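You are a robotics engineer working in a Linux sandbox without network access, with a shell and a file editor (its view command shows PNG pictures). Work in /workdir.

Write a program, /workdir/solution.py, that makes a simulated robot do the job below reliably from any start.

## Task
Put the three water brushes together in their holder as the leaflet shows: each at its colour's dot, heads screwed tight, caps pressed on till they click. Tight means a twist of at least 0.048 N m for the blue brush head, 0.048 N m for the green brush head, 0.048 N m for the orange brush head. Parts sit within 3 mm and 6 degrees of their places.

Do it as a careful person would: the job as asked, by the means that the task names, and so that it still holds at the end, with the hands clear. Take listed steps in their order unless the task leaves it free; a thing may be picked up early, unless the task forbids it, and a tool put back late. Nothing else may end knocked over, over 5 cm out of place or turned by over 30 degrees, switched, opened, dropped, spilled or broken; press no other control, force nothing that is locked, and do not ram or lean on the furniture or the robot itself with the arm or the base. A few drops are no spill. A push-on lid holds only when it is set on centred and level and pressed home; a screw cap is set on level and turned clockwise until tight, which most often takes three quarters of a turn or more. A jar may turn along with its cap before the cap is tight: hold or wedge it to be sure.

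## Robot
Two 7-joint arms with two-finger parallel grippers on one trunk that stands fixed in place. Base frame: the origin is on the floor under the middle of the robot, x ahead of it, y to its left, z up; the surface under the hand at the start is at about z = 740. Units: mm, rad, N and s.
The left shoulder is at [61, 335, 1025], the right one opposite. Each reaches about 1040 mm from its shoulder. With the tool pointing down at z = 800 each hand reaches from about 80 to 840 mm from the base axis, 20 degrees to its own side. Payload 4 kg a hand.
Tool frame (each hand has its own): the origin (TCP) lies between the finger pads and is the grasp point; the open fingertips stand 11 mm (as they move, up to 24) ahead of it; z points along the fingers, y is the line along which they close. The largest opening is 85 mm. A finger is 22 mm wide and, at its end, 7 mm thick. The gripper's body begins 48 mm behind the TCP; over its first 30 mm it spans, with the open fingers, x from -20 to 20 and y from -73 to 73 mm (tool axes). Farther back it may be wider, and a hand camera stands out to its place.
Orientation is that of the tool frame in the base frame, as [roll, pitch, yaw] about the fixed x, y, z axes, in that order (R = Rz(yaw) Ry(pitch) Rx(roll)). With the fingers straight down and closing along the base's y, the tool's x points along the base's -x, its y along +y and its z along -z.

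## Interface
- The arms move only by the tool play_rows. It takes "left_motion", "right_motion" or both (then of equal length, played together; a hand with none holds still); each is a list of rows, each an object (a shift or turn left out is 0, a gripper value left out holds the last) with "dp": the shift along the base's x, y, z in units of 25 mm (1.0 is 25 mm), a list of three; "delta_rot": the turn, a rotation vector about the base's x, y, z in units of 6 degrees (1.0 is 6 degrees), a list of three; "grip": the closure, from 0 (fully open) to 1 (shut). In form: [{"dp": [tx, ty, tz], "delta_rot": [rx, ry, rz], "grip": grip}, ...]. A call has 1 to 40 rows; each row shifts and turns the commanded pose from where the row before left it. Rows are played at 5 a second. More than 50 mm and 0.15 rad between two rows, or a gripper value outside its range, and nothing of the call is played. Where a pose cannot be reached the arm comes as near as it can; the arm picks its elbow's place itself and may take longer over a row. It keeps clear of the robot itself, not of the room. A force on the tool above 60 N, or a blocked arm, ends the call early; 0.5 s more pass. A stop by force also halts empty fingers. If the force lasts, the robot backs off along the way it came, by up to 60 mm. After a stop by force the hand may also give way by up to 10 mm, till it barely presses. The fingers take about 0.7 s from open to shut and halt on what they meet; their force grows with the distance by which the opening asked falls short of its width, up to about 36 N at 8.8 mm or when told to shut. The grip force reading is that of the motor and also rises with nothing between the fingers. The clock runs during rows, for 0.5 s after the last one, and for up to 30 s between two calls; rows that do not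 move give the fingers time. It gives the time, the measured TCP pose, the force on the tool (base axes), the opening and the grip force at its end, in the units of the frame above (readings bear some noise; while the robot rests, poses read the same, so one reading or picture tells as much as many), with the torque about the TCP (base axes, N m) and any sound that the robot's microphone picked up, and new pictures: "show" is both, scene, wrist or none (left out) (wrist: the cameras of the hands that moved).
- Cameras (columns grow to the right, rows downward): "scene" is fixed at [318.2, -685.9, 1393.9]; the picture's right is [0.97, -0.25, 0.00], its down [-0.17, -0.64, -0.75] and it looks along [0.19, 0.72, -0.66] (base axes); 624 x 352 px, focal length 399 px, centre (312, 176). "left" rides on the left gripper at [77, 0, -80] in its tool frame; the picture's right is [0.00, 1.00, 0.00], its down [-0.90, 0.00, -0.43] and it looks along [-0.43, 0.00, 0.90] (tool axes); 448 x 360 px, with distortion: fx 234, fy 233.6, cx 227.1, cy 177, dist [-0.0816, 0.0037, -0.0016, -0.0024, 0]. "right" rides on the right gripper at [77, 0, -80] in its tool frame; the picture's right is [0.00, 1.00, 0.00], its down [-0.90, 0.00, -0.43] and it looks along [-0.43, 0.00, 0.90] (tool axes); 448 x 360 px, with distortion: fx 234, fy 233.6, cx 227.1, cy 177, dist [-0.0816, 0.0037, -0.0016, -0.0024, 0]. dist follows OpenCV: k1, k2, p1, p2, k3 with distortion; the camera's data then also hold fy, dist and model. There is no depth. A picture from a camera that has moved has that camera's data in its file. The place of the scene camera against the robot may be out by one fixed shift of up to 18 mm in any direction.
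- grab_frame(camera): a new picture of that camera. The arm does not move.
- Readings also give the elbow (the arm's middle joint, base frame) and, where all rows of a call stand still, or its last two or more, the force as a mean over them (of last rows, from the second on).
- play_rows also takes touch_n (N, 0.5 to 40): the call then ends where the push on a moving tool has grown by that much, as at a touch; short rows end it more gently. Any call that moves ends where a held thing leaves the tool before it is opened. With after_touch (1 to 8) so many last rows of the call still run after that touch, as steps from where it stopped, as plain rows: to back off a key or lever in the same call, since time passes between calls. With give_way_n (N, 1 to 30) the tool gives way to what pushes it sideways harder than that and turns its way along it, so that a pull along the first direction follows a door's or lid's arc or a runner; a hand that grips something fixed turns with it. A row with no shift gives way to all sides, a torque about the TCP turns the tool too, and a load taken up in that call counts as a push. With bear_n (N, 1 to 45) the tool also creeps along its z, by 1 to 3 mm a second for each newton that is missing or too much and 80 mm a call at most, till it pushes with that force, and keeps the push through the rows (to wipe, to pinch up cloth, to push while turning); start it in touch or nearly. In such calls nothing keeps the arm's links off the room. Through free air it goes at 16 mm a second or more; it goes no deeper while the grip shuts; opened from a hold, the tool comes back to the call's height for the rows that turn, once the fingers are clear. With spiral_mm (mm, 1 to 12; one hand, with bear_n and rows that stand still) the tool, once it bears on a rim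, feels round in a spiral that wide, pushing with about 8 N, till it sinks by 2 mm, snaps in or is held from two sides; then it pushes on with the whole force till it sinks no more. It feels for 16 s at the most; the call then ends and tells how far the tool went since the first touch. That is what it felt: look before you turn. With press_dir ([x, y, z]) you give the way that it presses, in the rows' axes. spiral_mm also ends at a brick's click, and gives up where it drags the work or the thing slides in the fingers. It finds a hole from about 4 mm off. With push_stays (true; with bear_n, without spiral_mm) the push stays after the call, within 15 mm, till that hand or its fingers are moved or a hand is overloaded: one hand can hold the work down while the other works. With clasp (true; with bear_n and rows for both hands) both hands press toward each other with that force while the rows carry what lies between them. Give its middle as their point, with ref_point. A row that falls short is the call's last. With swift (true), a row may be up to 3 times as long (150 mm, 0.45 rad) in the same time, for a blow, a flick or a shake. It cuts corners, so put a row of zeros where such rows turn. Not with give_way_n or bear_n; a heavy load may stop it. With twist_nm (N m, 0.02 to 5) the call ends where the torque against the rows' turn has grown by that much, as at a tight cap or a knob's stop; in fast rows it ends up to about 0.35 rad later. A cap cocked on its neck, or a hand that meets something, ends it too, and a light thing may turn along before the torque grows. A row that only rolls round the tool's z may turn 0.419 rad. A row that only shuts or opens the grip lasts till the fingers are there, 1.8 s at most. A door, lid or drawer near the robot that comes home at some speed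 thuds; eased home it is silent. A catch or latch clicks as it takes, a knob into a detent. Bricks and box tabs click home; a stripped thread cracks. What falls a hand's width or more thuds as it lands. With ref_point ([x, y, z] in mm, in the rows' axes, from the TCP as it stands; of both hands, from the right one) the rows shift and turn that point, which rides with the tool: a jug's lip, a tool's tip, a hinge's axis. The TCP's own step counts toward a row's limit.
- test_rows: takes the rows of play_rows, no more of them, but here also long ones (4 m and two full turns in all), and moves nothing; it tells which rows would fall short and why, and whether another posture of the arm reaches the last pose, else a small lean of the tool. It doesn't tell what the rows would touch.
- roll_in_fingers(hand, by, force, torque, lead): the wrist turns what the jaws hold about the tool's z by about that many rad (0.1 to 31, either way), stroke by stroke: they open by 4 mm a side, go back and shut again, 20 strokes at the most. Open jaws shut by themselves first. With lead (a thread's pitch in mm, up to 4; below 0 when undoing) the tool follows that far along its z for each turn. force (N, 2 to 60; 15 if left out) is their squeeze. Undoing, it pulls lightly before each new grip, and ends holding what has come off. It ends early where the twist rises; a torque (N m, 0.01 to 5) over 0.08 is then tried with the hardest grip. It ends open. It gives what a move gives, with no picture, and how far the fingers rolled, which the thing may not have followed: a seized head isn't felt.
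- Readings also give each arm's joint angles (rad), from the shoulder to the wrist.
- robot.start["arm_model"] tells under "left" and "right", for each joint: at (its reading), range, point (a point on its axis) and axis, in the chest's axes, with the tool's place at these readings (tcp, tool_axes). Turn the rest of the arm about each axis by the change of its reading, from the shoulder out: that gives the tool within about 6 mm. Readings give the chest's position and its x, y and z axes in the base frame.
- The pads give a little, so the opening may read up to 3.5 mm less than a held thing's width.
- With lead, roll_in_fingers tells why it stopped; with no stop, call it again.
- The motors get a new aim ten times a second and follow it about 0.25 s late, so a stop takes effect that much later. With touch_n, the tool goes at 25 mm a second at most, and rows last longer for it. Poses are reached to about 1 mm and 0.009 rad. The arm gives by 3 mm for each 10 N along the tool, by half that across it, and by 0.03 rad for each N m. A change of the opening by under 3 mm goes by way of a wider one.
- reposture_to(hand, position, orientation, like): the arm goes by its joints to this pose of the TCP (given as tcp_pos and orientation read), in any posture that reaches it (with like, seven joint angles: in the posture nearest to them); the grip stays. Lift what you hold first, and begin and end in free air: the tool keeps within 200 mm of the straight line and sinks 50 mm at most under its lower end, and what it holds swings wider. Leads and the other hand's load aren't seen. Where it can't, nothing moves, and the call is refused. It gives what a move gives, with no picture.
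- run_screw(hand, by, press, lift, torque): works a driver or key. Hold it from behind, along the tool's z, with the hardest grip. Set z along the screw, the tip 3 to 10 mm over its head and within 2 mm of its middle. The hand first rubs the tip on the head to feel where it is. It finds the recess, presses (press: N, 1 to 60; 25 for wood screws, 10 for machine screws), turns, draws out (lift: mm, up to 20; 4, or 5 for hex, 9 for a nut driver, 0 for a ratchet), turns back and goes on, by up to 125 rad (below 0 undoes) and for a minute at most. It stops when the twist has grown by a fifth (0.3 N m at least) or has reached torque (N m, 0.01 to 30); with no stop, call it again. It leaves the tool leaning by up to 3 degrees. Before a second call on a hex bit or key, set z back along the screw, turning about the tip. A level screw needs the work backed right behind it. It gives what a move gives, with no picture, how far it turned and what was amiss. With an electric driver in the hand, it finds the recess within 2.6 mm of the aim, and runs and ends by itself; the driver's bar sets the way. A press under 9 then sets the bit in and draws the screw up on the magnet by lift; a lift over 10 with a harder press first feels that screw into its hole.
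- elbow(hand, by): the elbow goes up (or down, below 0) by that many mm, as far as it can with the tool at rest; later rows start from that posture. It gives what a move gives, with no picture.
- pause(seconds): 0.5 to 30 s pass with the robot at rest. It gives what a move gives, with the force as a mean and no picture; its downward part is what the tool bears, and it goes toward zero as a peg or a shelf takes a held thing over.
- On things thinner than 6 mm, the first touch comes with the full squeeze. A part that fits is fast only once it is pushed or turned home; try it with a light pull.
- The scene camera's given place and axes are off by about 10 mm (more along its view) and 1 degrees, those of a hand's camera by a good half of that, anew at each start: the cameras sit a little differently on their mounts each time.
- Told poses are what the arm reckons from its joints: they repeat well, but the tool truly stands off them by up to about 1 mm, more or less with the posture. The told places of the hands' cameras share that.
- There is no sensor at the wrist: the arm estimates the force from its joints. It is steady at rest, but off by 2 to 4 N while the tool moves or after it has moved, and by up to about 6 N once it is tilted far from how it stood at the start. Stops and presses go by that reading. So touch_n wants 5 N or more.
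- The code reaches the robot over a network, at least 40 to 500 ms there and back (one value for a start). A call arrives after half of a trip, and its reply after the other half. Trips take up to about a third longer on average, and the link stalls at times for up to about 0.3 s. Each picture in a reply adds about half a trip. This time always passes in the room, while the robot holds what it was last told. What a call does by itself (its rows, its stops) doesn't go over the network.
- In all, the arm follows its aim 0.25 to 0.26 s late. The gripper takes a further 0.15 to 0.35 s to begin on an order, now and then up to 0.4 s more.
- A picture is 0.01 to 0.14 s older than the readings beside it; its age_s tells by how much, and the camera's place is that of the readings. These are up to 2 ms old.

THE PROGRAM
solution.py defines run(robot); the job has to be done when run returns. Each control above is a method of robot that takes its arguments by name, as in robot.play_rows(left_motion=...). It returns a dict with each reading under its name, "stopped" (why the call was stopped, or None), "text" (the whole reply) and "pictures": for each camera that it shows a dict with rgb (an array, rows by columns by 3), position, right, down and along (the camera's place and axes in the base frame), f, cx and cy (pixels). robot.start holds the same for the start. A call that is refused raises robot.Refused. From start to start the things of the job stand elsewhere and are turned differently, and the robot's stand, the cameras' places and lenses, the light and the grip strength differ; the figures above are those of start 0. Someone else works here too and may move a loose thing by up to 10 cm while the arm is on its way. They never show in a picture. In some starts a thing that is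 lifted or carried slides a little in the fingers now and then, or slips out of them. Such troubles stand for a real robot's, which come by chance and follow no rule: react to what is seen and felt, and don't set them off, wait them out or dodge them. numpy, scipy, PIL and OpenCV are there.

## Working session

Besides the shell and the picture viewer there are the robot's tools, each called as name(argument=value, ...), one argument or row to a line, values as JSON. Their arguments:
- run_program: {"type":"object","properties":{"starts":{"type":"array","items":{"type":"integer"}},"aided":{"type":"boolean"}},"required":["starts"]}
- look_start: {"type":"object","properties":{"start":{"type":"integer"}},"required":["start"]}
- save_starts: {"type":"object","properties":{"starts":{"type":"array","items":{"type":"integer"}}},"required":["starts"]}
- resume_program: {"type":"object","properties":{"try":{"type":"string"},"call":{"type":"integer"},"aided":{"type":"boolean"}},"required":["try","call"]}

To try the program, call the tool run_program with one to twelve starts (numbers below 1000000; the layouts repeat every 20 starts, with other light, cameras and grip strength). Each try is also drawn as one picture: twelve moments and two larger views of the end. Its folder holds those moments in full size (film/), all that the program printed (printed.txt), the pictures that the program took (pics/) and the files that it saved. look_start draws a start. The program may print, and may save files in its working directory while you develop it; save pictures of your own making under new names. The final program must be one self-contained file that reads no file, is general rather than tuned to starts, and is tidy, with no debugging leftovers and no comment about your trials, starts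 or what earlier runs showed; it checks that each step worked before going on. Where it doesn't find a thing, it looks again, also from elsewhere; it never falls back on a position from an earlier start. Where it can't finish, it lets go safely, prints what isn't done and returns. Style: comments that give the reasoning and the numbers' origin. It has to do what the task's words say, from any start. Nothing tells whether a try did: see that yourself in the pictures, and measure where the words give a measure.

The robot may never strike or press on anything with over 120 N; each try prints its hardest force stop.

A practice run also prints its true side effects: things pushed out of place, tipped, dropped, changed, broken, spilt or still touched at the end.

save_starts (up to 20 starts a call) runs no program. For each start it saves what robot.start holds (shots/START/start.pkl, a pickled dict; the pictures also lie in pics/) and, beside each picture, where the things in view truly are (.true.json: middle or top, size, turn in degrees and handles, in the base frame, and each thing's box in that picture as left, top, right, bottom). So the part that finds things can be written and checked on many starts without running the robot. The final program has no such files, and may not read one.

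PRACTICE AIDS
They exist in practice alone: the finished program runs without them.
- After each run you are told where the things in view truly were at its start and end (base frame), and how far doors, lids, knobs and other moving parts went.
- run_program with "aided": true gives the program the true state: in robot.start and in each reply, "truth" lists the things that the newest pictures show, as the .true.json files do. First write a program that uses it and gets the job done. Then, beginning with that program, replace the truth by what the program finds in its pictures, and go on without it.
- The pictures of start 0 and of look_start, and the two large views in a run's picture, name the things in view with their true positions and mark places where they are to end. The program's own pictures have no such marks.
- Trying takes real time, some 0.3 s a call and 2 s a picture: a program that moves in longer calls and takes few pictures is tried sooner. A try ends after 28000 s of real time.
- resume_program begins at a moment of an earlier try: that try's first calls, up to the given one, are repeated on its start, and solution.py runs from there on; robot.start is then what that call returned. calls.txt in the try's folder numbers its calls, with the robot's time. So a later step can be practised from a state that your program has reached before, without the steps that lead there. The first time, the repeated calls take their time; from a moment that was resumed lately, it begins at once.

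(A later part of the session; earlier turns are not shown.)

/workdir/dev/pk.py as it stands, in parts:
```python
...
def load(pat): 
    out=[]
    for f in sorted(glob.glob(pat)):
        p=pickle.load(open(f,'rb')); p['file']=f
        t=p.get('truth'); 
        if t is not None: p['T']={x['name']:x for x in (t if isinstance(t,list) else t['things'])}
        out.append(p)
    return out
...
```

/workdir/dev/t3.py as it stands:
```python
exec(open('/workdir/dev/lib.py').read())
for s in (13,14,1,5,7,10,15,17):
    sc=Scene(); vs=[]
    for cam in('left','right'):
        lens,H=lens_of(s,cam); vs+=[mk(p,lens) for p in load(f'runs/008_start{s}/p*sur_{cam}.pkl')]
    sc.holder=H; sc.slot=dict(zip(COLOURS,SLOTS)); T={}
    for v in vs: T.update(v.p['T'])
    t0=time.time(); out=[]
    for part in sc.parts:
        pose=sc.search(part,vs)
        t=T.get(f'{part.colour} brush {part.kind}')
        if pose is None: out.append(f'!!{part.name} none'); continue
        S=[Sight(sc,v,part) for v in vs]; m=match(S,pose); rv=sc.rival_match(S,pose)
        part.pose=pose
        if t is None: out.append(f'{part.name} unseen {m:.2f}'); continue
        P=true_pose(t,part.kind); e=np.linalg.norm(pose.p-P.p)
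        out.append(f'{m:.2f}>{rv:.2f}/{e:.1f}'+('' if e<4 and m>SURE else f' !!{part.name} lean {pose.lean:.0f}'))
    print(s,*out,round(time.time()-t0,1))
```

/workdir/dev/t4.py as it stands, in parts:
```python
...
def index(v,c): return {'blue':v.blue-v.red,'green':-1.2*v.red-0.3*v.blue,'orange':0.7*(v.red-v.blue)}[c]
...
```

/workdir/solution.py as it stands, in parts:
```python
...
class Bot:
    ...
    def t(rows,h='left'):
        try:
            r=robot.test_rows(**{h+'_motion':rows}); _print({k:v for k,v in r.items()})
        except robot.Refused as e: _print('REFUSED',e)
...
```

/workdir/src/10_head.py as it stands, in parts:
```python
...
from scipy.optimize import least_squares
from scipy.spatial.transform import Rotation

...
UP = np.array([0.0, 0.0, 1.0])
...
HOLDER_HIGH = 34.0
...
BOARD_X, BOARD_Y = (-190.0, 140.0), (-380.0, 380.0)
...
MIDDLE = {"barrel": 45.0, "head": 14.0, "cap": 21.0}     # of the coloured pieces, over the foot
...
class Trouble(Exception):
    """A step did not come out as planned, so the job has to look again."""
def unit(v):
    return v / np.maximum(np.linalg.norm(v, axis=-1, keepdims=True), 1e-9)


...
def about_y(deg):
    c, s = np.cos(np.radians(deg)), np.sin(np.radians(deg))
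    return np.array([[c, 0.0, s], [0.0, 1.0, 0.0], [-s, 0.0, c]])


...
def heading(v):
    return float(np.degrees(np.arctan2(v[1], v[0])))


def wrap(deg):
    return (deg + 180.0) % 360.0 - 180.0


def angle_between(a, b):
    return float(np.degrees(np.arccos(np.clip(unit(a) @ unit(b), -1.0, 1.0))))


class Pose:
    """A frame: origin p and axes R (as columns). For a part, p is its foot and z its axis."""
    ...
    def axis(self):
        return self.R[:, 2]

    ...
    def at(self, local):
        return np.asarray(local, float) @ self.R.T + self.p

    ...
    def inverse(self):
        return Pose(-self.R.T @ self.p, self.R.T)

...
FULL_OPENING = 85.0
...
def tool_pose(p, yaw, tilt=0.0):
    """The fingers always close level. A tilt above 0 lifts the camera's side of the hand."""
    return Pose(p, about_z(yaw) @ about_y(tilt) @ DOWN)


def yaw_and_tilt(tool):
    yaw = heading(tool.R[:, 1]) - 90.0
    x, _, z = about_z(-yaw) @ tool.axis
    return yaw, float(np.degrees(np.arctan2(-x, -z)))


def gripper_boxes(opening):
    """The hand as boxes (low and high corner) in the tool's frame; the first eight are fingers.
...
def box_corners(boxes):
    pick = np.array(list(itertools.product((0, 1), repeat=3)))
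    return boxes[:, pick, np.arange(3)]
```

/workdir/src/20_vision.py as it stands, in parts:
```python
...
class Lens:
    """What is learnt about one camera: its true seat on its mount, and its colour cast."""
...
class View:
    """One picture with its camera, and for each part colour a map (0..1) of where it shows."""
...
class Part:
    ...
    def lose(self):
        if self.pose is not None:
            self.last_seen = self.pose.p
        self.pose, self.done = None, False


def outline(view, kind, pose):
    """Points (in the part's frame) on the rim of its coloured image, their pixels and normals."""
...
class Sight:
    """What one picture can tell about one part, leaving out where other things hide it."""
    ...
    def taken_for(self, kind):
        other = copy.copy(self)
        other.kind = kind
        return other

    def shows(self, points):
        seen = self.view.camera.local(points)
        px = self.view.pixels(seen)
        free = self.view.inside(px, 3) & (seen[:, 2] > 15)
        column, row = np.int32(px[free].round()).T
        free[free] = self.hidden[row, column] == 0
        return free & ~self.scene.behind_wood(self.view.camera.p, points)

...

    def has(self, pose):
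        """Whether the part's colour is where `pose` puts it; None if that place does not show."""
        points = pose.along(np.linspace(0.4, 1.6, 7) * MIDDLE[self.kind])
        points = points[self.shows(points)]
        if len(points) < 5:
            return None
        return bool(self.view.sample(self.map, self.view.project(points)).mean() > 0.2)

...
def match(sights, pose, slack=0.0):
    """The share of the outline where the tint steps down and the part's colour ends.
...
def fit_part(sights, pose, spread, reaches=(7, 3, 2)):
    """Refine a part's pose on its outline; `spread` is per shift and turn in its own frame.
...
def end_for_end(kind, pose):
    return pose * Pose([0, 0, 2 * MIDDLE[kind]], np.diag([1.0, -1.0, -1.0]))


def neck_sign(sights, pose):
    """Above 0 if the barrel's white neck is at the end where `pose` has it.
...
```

```bash
cd /workdir && python3 - <<'E'
s=open('src/25_scene.py').read()
a=s.index('    def ground(self'); b=s.index('    def behind_wood')
s=s[:a]+'''    def over_backdrop(self, points):
        """Each point's height over what stands behind the board; a wall ends the table on the left.

        The baskets begin 10 mm behind the board, with rims a little above the holder's top; the
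        leaflet leans back from 60 mm behind it, up to 215 mm above the holder's top.
        """
        x, y, z = np.moveaxis(self.holder.local(points), -1, 0)
        back = x - BOARD_X[1]
        slope = np.maximum(13.0 + 0.6 * (back - 10.0), -52.0 + 2.2 * (back - 50.0)).clip(max=225.0)
        return z - np.where(y > 600.0, 1000.0, np.where(back > 10.0, slope, -1000.0))

'''+s[b:]
a=s.index('    def obstacles('); b=s.index('    def rested')
s=s[:a]+'''    def obstacles(self, skip):
        fixed = np.c_[self.holder.at(FIXED_BEADS[:, :3]), FIXED_BEADS[:, 3]]
        return np.vstack([fixed] + [beads(part.kind, part.pose) for part in self.parts
                                    if part is not skip and part.pose is not None])

    def hand_gaps(self, tools, opening, skip=None):
        """The hand's least gap to things, and its least height over the level, at these poses."""
        boxes, balls = gripper_boxes(opening), self.obstacles(skip)
        corners = box_corners(boxes).reshape(-1, 3)
        gap = height = 100.0
        for tool in tools:
            points = tool.at(corners)
            height = min(height, (points[:, 2] - self.level(points)).min())
            gap = min(gap, self.over_backdrop(points).min())
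            near = balls[np.all((balls[:, :3] > points.min(0) - 40) & (balls[:, :3] < points.max(0) + 40), 1)]
            if len(near):
                local = tool.local(near[:, :3])[:, None]
                outside = np.maximum(boxes[:, 0] - local, local - boxes[:, 1]).clip(0)
                gap = min(gap, (np.linalg.norm(outside, axis=2).min(axis=1) - near[:, 3]).min())
        return gap, height

    def part_gaps(self, part, poses):
        """The same for a part at these poses."""
        own = np.vstack([beads(part.kind, pose) for pose in poses])
        balls = self.obstacles(part)
        gaps = cdist(own[:, :3], balls[:, :3]) - own[:, 3:] - balls[:, 3]
        return (min(gaps.min(), self.over_backdrop(own[:, :3]).min()),
                (own[:, 2] - own[:, 3] - self.level(own[:, :3])).min())

    def in_view(self, part, eye):
        """Whether both ends of the part's coloured body would show to a camera at `eye`."""
        ends = part.pose.along(np.array([0.2, 1.8]) * MIDDLE[part.kind])
        rays, balls = np.linspace(ends, eye, 25)[2:].reshape(-1, 3), self.obstacles(part)
        return not self.behind_wood(eye, ends).any() and (cdist(rays, balls[:, :3]) - balls[:, 3]).min() > 4

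    def free_spots(self, part, room):
        """Points on the board with that much room all round, the nearest to the part first."""
        spots = self.holder.at([(x, y, -HOLDER_HIGH) for x in range(-150, 71, 20) for y in range(-340, 341, 20)])
        spots = spots[cdist(spots[:, :2], self.obstacles(part)[:, :2]).min(axis=1) > room]
        chosen = []
        for spot in sorted(spots, key=lambda spot: np.linalg.norm(spot[:2] - part.pose.p[:2])):
            if all(np.linalg.norm(spot - other) > 70 for other in chosen):
                chosen.append(spot)
        return chosen

'''+s[b:]
a=s.index('    def best_fits(')
s=s[:a]+'''    def best_fits(self, sights, guesses):
        """The most promising of the guesses, fitted, each with its match; the best comes first."""
        tried = []
        for guess in sorted(guesses, key=lambda pose: -match(sights, pose, slack=1.0)):
            if len(tried) < 8 and not any(
                    np.linalg.norm(guess.p - t.p) < 8 and angle_between(guess.axis, t.axis) < 15 for t in tried):
                tried.append(guess)
        fits = [self.refit(sights, guess) for guess in tried]
        return sorted(((pose, match(sights, pose)) for pose in fits), key=lambda fit: -fit[1])

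    def rival_match(self, sights, pose):
        """How well a head would match in a cap's place, or a cap in a head's."""
        kind = sights[0].kind
        if kind == "barrel":
            return 0.0
        other, middle = "cap" if kind == "head" else "head", pose.along(MIDDLE[kind])
        guesses = [lying(middle, heading(sign * pose.axis), other) for sign in (1, -1)]
        if is_standing(pose):
            guesses = [upright(kind, pose)]
        return self.best_fits([sight.taken_for(other) for sight in sights], guesses)[0][1]

    def search(self, part, views):
        """Look for a part anywhere in the pictures; gives its pose or None."""
        sights = [Sight(self, view, part) for view in views]

        def showing(pose):
            return sum(sight.share(pose) > 0.6 for sight in sights)

        def holds(pose, least):
            score = match(sights, pose)
            return score >= least and score > self.rival_match(sights, pose)

        fits = [pose for pose, _ in self.best_fits(sights, self.guesses(part.colour, sights)) if showing(pose)]
        # A part that leans on something has all its freedoms, so it takes two views and a closer match.
        leaning = (fit_part(sights, pose, FREE_SPREAD, (12, 7, 3, 2))
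                   for pose in fits[:4] if not is_standing(pose) and showing(pose) > 1)
        pose = next((pose for pose in fits if holds(pose, SURE)), None) or next(
            (pose for pose in leaning if self.part_gaps(part, [pose])[1] > -4 and holds(pose, SURE + 0.1)), None)
        if pose is not None and part.kind == "barrel" and not is_standing(pose) and neck_sign(sights, pose) < 0:
            return end_for_end(part.kind, pose)
        return pose
'''
s=s.replace('''def beads(kind, pose):''','''def is_standing(pose):
    return abs(pose.lean - 90) > 60


def upright(kind, pose):
    """A standing part's pose as if it stood on its foot; a cap looks the same either way."""
    return end_for_end(kind, pose) if pose.lean > 90 else pose


def beads(kind, pose):''')
s=s.replace("STANDING_SPREAD if pose.lean < 45 else","STANDING_SPREAD if is_standing(pose) else")
open('src/25_scene.py','w').write(s)
s=open('src/20_vision.py').read()
s=s.replace('''    def has(self, pose):''','''    def share(self, pose):
        """How much of the outline shows."""
        points = outline(self.view, self.kind, pose)[0]
        return self.shows(pose.at(points)).mean() if len(points) else 0.0

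    def has(self, pose):''')
open('src/20_vision.py','w').write(s)
s=open('src/10_head.py').read()
s=s.replace("from scipy.spatial.transform","from scipy.spatial.distance import cdist\nfrom scipy.spatial.transform")
open('src/10_head.py','w').write(s)
E
python3 dev/t3.py
cat > src/30_arm.py <<'E'


# ---------------------------------------------------------------------------- the arms
# A stance is the tool's (x, y, z, yaw, tilt), as tool_pose takes them.

ROW_SHIFT, ROW_TURN = 40.0, 7.5    # a row may have 50 mm and 8.6 degrees
HEADROOM = 60.0                    # moves across pass over a standing head (52 mm), seen or not
HAND_GAP, LOAD_GAP = 15.0, 28.0    # on the way; a load gets more, since it may slide out a little
FEEL_PACE = 3.0                    # mm a row when feeling: a stop acts a row late, 3 mm are 10 N
TOUCH = 6.0                        # N; the force reading is off by up to 4 N while the tool moves


def tool_at(stance):
    return tool_pose(stance[:3], *stance[3:])


def lifted(stance, by):
    return stance + [0.0, 0.0, by, 0.0, 0.0]


def placing(local, point, yaw, tilt):
    """The stance that brings a point given in the tool's frame to `point`."""
    return np.r_[point - tool_pose(np.zeros(3), yaw, tilt).at(local), yaw, tilt]


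def steps(corners, shift, swing):
    """Stances from the first corner (left out) to the last, at most so many mm and degrees apart."""
    found = []
    for a, b in zip(corners, corners[1:]):
        count = max(np.linalg.norm(b[:3] - a[:3]) / shift, np.linalg.norm(b[3:] - a[3:]) / swing, 1)
        found += list(np.linspace(a, b, 1 + int(np.ceil(count)))[1:])
    return found


def rows_along(tool, stances, swing):
    """Rows for play_rows, in its units of 25 mm and 6 degrees; a wider turn than `swing` is split."""
    rows = []
    for stance in stances:
        aim = tool_at(stance)
        rotvec = np.degrees(Rotation.from_matrix(aim.R @ tool.R.T).as_rotvec())
        count = 1 + int(np.linalg.norm(rotvec) / swing)
        rows += [{"dp": ((aim.p - tool.p) / 25 / count).tolist(),
                  "delta_rot": (rotvec / 6 / count).tolist()}] * count
        tool = aim
    return rows


class Load:
    """A part in the fingers, with its pose in the tool's frame."""

    def __init__(self, part, tool):
        held = tool.inverse() * part.pose
        # Closing, the fingers draw the part into their middle plane.
        tilt = np.degrees(np.arctan2(held.axis[0], held.axis[2]))
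        self.part, self.held = part, Pose(held.p * [1, 0, 1], about_y(tilt))
        self.upright_tilt = wrap(180.0 - tilt)     # the tool's tilt that stands it on its foot
        self.width = self.foot_offset = None       # as read and seen when it was taken


class Arm:
    def __init__(self, robot, name, scene):
        self.robot, self.name, self.scene = robot, name, scene
        self.side = 1 if name == "left" else -1
        self.lens, self.holder, self.load = Lens(), None, None
        start = robot.start
        model = start["arm_model"][name]
        chain = np.vstack([np.array(model["point"])[[1, 3, 5]], model["tcp"]])
        self.shoulder = Pose(start["chest position"], np.transpose(start["chest axes"])).at(chain[0])
        self.upper, self.fore, self.hand = np.linalg.norm(np.diff(chain, axis=0), axis=1)
        self.read(start)

    def read(self, reply):
        name = self.name
        self.tool = Pose(reply[f"{name}_tcp_pos"],
                         Rotation.from_euler("xyz", reply[f"{name}_orientation"]).as_matrix())
        self.stance = np.r_[self.tool.p, yaw_and_tilt(self.tool)]
        self.opening = reply[f"{name}_grip_width"]
        self.roll = np.degrees(reply[f"{name}_joint angles"][6])
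        if self.load:
            part = self.load.part
            part.pose = self.tool * self.load.held
            if "held thing left" in reply["text"] or self.opening < 3:
                self.load = None
                part.lose()
                raise Trouble(f"the {part.name} slipped out of the fingers")
        return reply

    def look(self):
        picture = self.robot.grab_frame(camera=self.name)["pictures"][self.name]
        return View(picture, self.lens, self.tool, self.opening)

    def play(self, rows, **options):
        for first in range(0, len(rows), 40):
            reply = self.read(self.robot.play_rows(**{f"{self.name}_motion": rows[first:first + 40]}, **options))
            if reply["stopped"]:
                break
        return reply

    def set_opening(self, opening):
        self.play([{"grip": 1 - opening / FULL_OPENING}])

    def near(self, stance):
        """The same stance, with its yaw within half a turn of the present one."""
        return np.r_[stance[:3], self.stance[3] + wrap(stance[3] - self.stance[3]), stance[4]]

    def follow(self, corners, pace=ROW_SHIFT):
        """Go through the corners, with a row of rest at each so that none is cut."""
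        corners = [self.stance] + [corner for corner in corners for _ in range(2)]
        reply = self.play(rows_along(self.tool, steps(corners, pace, ROW_TURN), 8.4))
        miss = np.abs(self.near(corners[-1]) - self.stance)
        if reply["stopped"] or miss[:3].max() > 4 or miss[3:].max() > 3:
            raise Trouble(f"the {self.name} arm did not get where it was sent")

    def rise(self, by):
        self.follow([lifted(self.stance, by)], pace=20.0)

    def centre(self, stance):
        """Settle on a stance near by. The arm sticks and slips, so each step goes 70 % of the way."""
        for _ in range(5):
            miss = self.near(stance) - self.stance
            if np.linalg.norm(miss[:2]) < 0.35 and abs(miss[2]) < 0.7:
                break
            share = 1.0 if np.linalg.norm(miss[:3]) > 2 else 0.7
            self.follow([self.stance + share * miss], pace=10.0)

    def feel(self, stance, force=TOUCH, pace=FEEL_PACE):
        """Go toward a stance until something is felt; gives what was heard on the way.

        The reading's own error can end a call too, so a touch counts once it is felt twice.
        """
        heard, touched_at = "", None
        for _ in range(6):
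            corners = [self.stance, self.near(stance)]
            reply = self.play(rows_along(self.tool, steps(corners, pace, ROW_TURN), 8.4) + [{}], touch_n=force)
            heard += str(reply.get("heard", ""))
            if not reply["stopped"] or touched_at is not None and np.linalg.norm(self.tool.p - touched_at) < 1:
                break
            touched_at = self.tool.p
        return heard

    def posture(self, stance):
        """How near a stance takes the arm to its limits (1 is at one), and the wrist's roll there.

        The elbow rests about 15 degrees outward of straight up, and can swing from there. The
        limits are those of arm_model: elbow straight or folded, wrist bent by 117 degrees or
        rolled by 175. A straight wrist is awkward too, since two of its joints then line up.
        """
        tool = tool_at(stance)
        span = tool.along(-self.hand) - self.shoulder
        far, line = np.linalg.norm(span), unit(span)
        along = min(self.upper, (far ** 2 + self.upper ** 2 - self.fore ** 2) / (2 * far))
        up, swing = unit(UP - line * line[2]), np.array([15.0, 0.0, 30.0, -15.0, 45.0, 60.0])
        aside = (np.outer(np.cos(np.radians(swing)), up)
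                 + np.outer(np.sin(np.radians(swing)), self.side * np.cross(up, line)))
        elbows = self.shoulder + along * line + np.sqrt(self.upper ** 2 - along ** 2) * aside
        back = unit(tool.local(elbows) + [0.0, 0.0, self.hand])
        bend = np.degrees(np.arccos(-back[:, 2]))
        roll = np.degrees(np.arctan2(self.side * back[:, 1], -back[:, 0]))
        wrist = np.max([(bend - 85) / 30, (25 - bend) / 40, (np.abs(roll) - 110) / 65, np.abs(swing - 15) / 75], 0)
        return max(wrist.min(), (far - (self.upper + self.fore - 135)) / 130, (350 - far) / 100), roll[0]

    def yaw_for(self, point, roll):
        """The yaw that gives the wrist that roll, with the fingers down over a point."""
        return self.side * (self.posture(np.r_[point, 0.0, 0.0])[1] - roll)

    def clear_way(self, start, goal, opening, load):
        """The corners of the lowest clear way, straight up, across and straight down; or None."""
        def room(stances):
            tools = [tool_at(stance) for stance in stances]
            gap, height = self.scene.hand_gaps(tools, opening, load and load.part)
            if load:
                load_gap, load_height = self.scene.part_gaps(load.part, [tool * load.held for tool in tools])
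                gap, height = min(gap, load_gap - LOAD_GAP + HAND_GAP), min(height, load_height)
            return gap, height

        ends = [lifted(end, max(0.0, HEADROOM - room([end])[1])) for end in (start, goal)]
        for floor in self.scene.holder.p[2] + np.arange(50.0, 360.0, 25.0):
            a, b = (lifted(end, max(0.0, floor - end[2])) for end in ends)
            gap, height = room([a] + steps([a, b], 15.0, 8.0))
            if gap > HAND_GAP and height > HEADROOM - 3:
                return [a, b, goal]
        return None

    def ways(self, start, roll, goal, opening, load):
        """Clear ways to the goal, each with the roll that it ends with; the least wound first."""
        ends = []
        for turns in (-360.0, 0.0, 360.0):
            end = np.r_[goal[:3], start[3] + wrap(goal[3] - start[3]) + turns, goal[4]]
            rolls = [self.posture(stance)[1] for stance in [start] + steps([start, end], 150.0, 40.0)]
            end_roll = roll + wrap(np.diff(rolls)).sum()
            ends.append((max(abs(end_roll), 165.0) + 0.05 * abs(end[3] - start[3]), end_roll, end))
        for _, end_roll, end in sorted(ends, key=lambda entry: entry[0])[:2]:
            corners = self.clear_way(start, end, opening, load)
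            if corners:
                yield corners, end_roll

    def reaches(self, corners):
        rows = rows_along(self.tool, steps([self.stance] + corners, 300.0, 45.0), 60.0)
        try:
            return "every row is in reach" in self.robot.test_rows(**{f"{self.name}_motion": rows})["text"]
        except self.robot.Refused:       # too long a way for one test
            return False

    def travel(self, goal, opening=None, beyond=0.0):
        """Go to a stance by a clear way, from which the tool can still go `beyond` mm down.

        The fingers take the new opening at the top of the way. Gives whether there was a way.
        """
        widest = max(self.opening, opening or 0.0)
        for corners, _ in self.ways(self.stance, self.roll, goal, widest, self.load):
            if self.reaches(corners + [lifted(corners[-1], -beyond)]):
                corners = [b for a, b in zip([self.stance] + corners, corners) if np.abs(a - b).max() > 0.5]
                if opening and abs(opening - self.opening) > 3:
                    if len(corners) > 1:
                        self.follow([corners.pop(0)])
                    self.set_opening(opening)
                    corners = [corner + np.r_[0, 0, 0, 360 * round((self.stance[3] - corners[0][3]) / 360), 0]
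                               for corner in corners]
                self.follow(corners)
                return True
        return False
E
```

```text
13 0.96>0.00/1.3 0.97>0.00/1.2 0.98>0.00/1.3 0.92>0.55/1.7 0.81>0.52/1.5 0.93>0.55/1.3 0.94>0.42/2.4 0.88>0.70/42.4 !!green cap lean 90 0.94>0.43/2.2 8.5
14 0.98>0.00/1.3 0.98>0.00/1.1 0.98>0.00/1.3 0.90>0.55/0.9 !!green head none 0.93>0.59/1.9 0.96>0.43/1.9 0.93>0.41/1.4 0.95>0.38/1.2 9.6
1 0.98>0.00/2.7 0.97>0.00/2.4 0.98>0.00/2.6 0.79>0.52/1.3 !!green head none 0.93>0.69/1.3 0.95>0.48/1.4 0.95>0.44/1.3 0.94>0.37/1.3 9.9
5 0.98>0.00/0.4 0.98>0.00/0.7 0.98>0.00/0.7 0.88>0.59/1.0 0.92>0.54/1.0 0.93>0.59/0.8 0.95>0.51/1.1 0.91>0.36/0.5 0.93>0.43/0.9 9.5
7 0.96>0.00/1.8 0.97>0.00/1.7 0.98>0.00/1.7 0.82>0.71/2.0 0.89>0.65/2.0 0.73>0.61/2.1 0.95>0.53/2.2 0.94>0.30/2.1 0.95>0.48/2.1 9.3
10 0.97>0.00/1.5 0.97>0.00/0.9 0.98>0.00/1.3 0.74>0.54/0.3 0.83>0.52/0.8 0.81>0.54/0.6 0.96>0.46/0.9 0.95>0.43/0.4 0.96>0.42/0.7 8.4
15 0.98>0.00/1.3 0.97>0.00/1.2 0.98>0.00/1.1 0.90>0.61/1.4 0.92>0.53/2.0 0.92>0.58/1.5 0.96>0.41/1.9 0.90>0.40/3.0 0.88>0.44/2.1 9.0
17 0.97>0.00/2.5 0.96>0.00/1.2 0.98>0.00/1.8 0.88>0.55/1.9 0.82>0.52/1.8 0.92>0.59/2.1 0.79>0.54/2.2 0.92>0.43/2.0 0.95>0.46/2.3 8.9
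```

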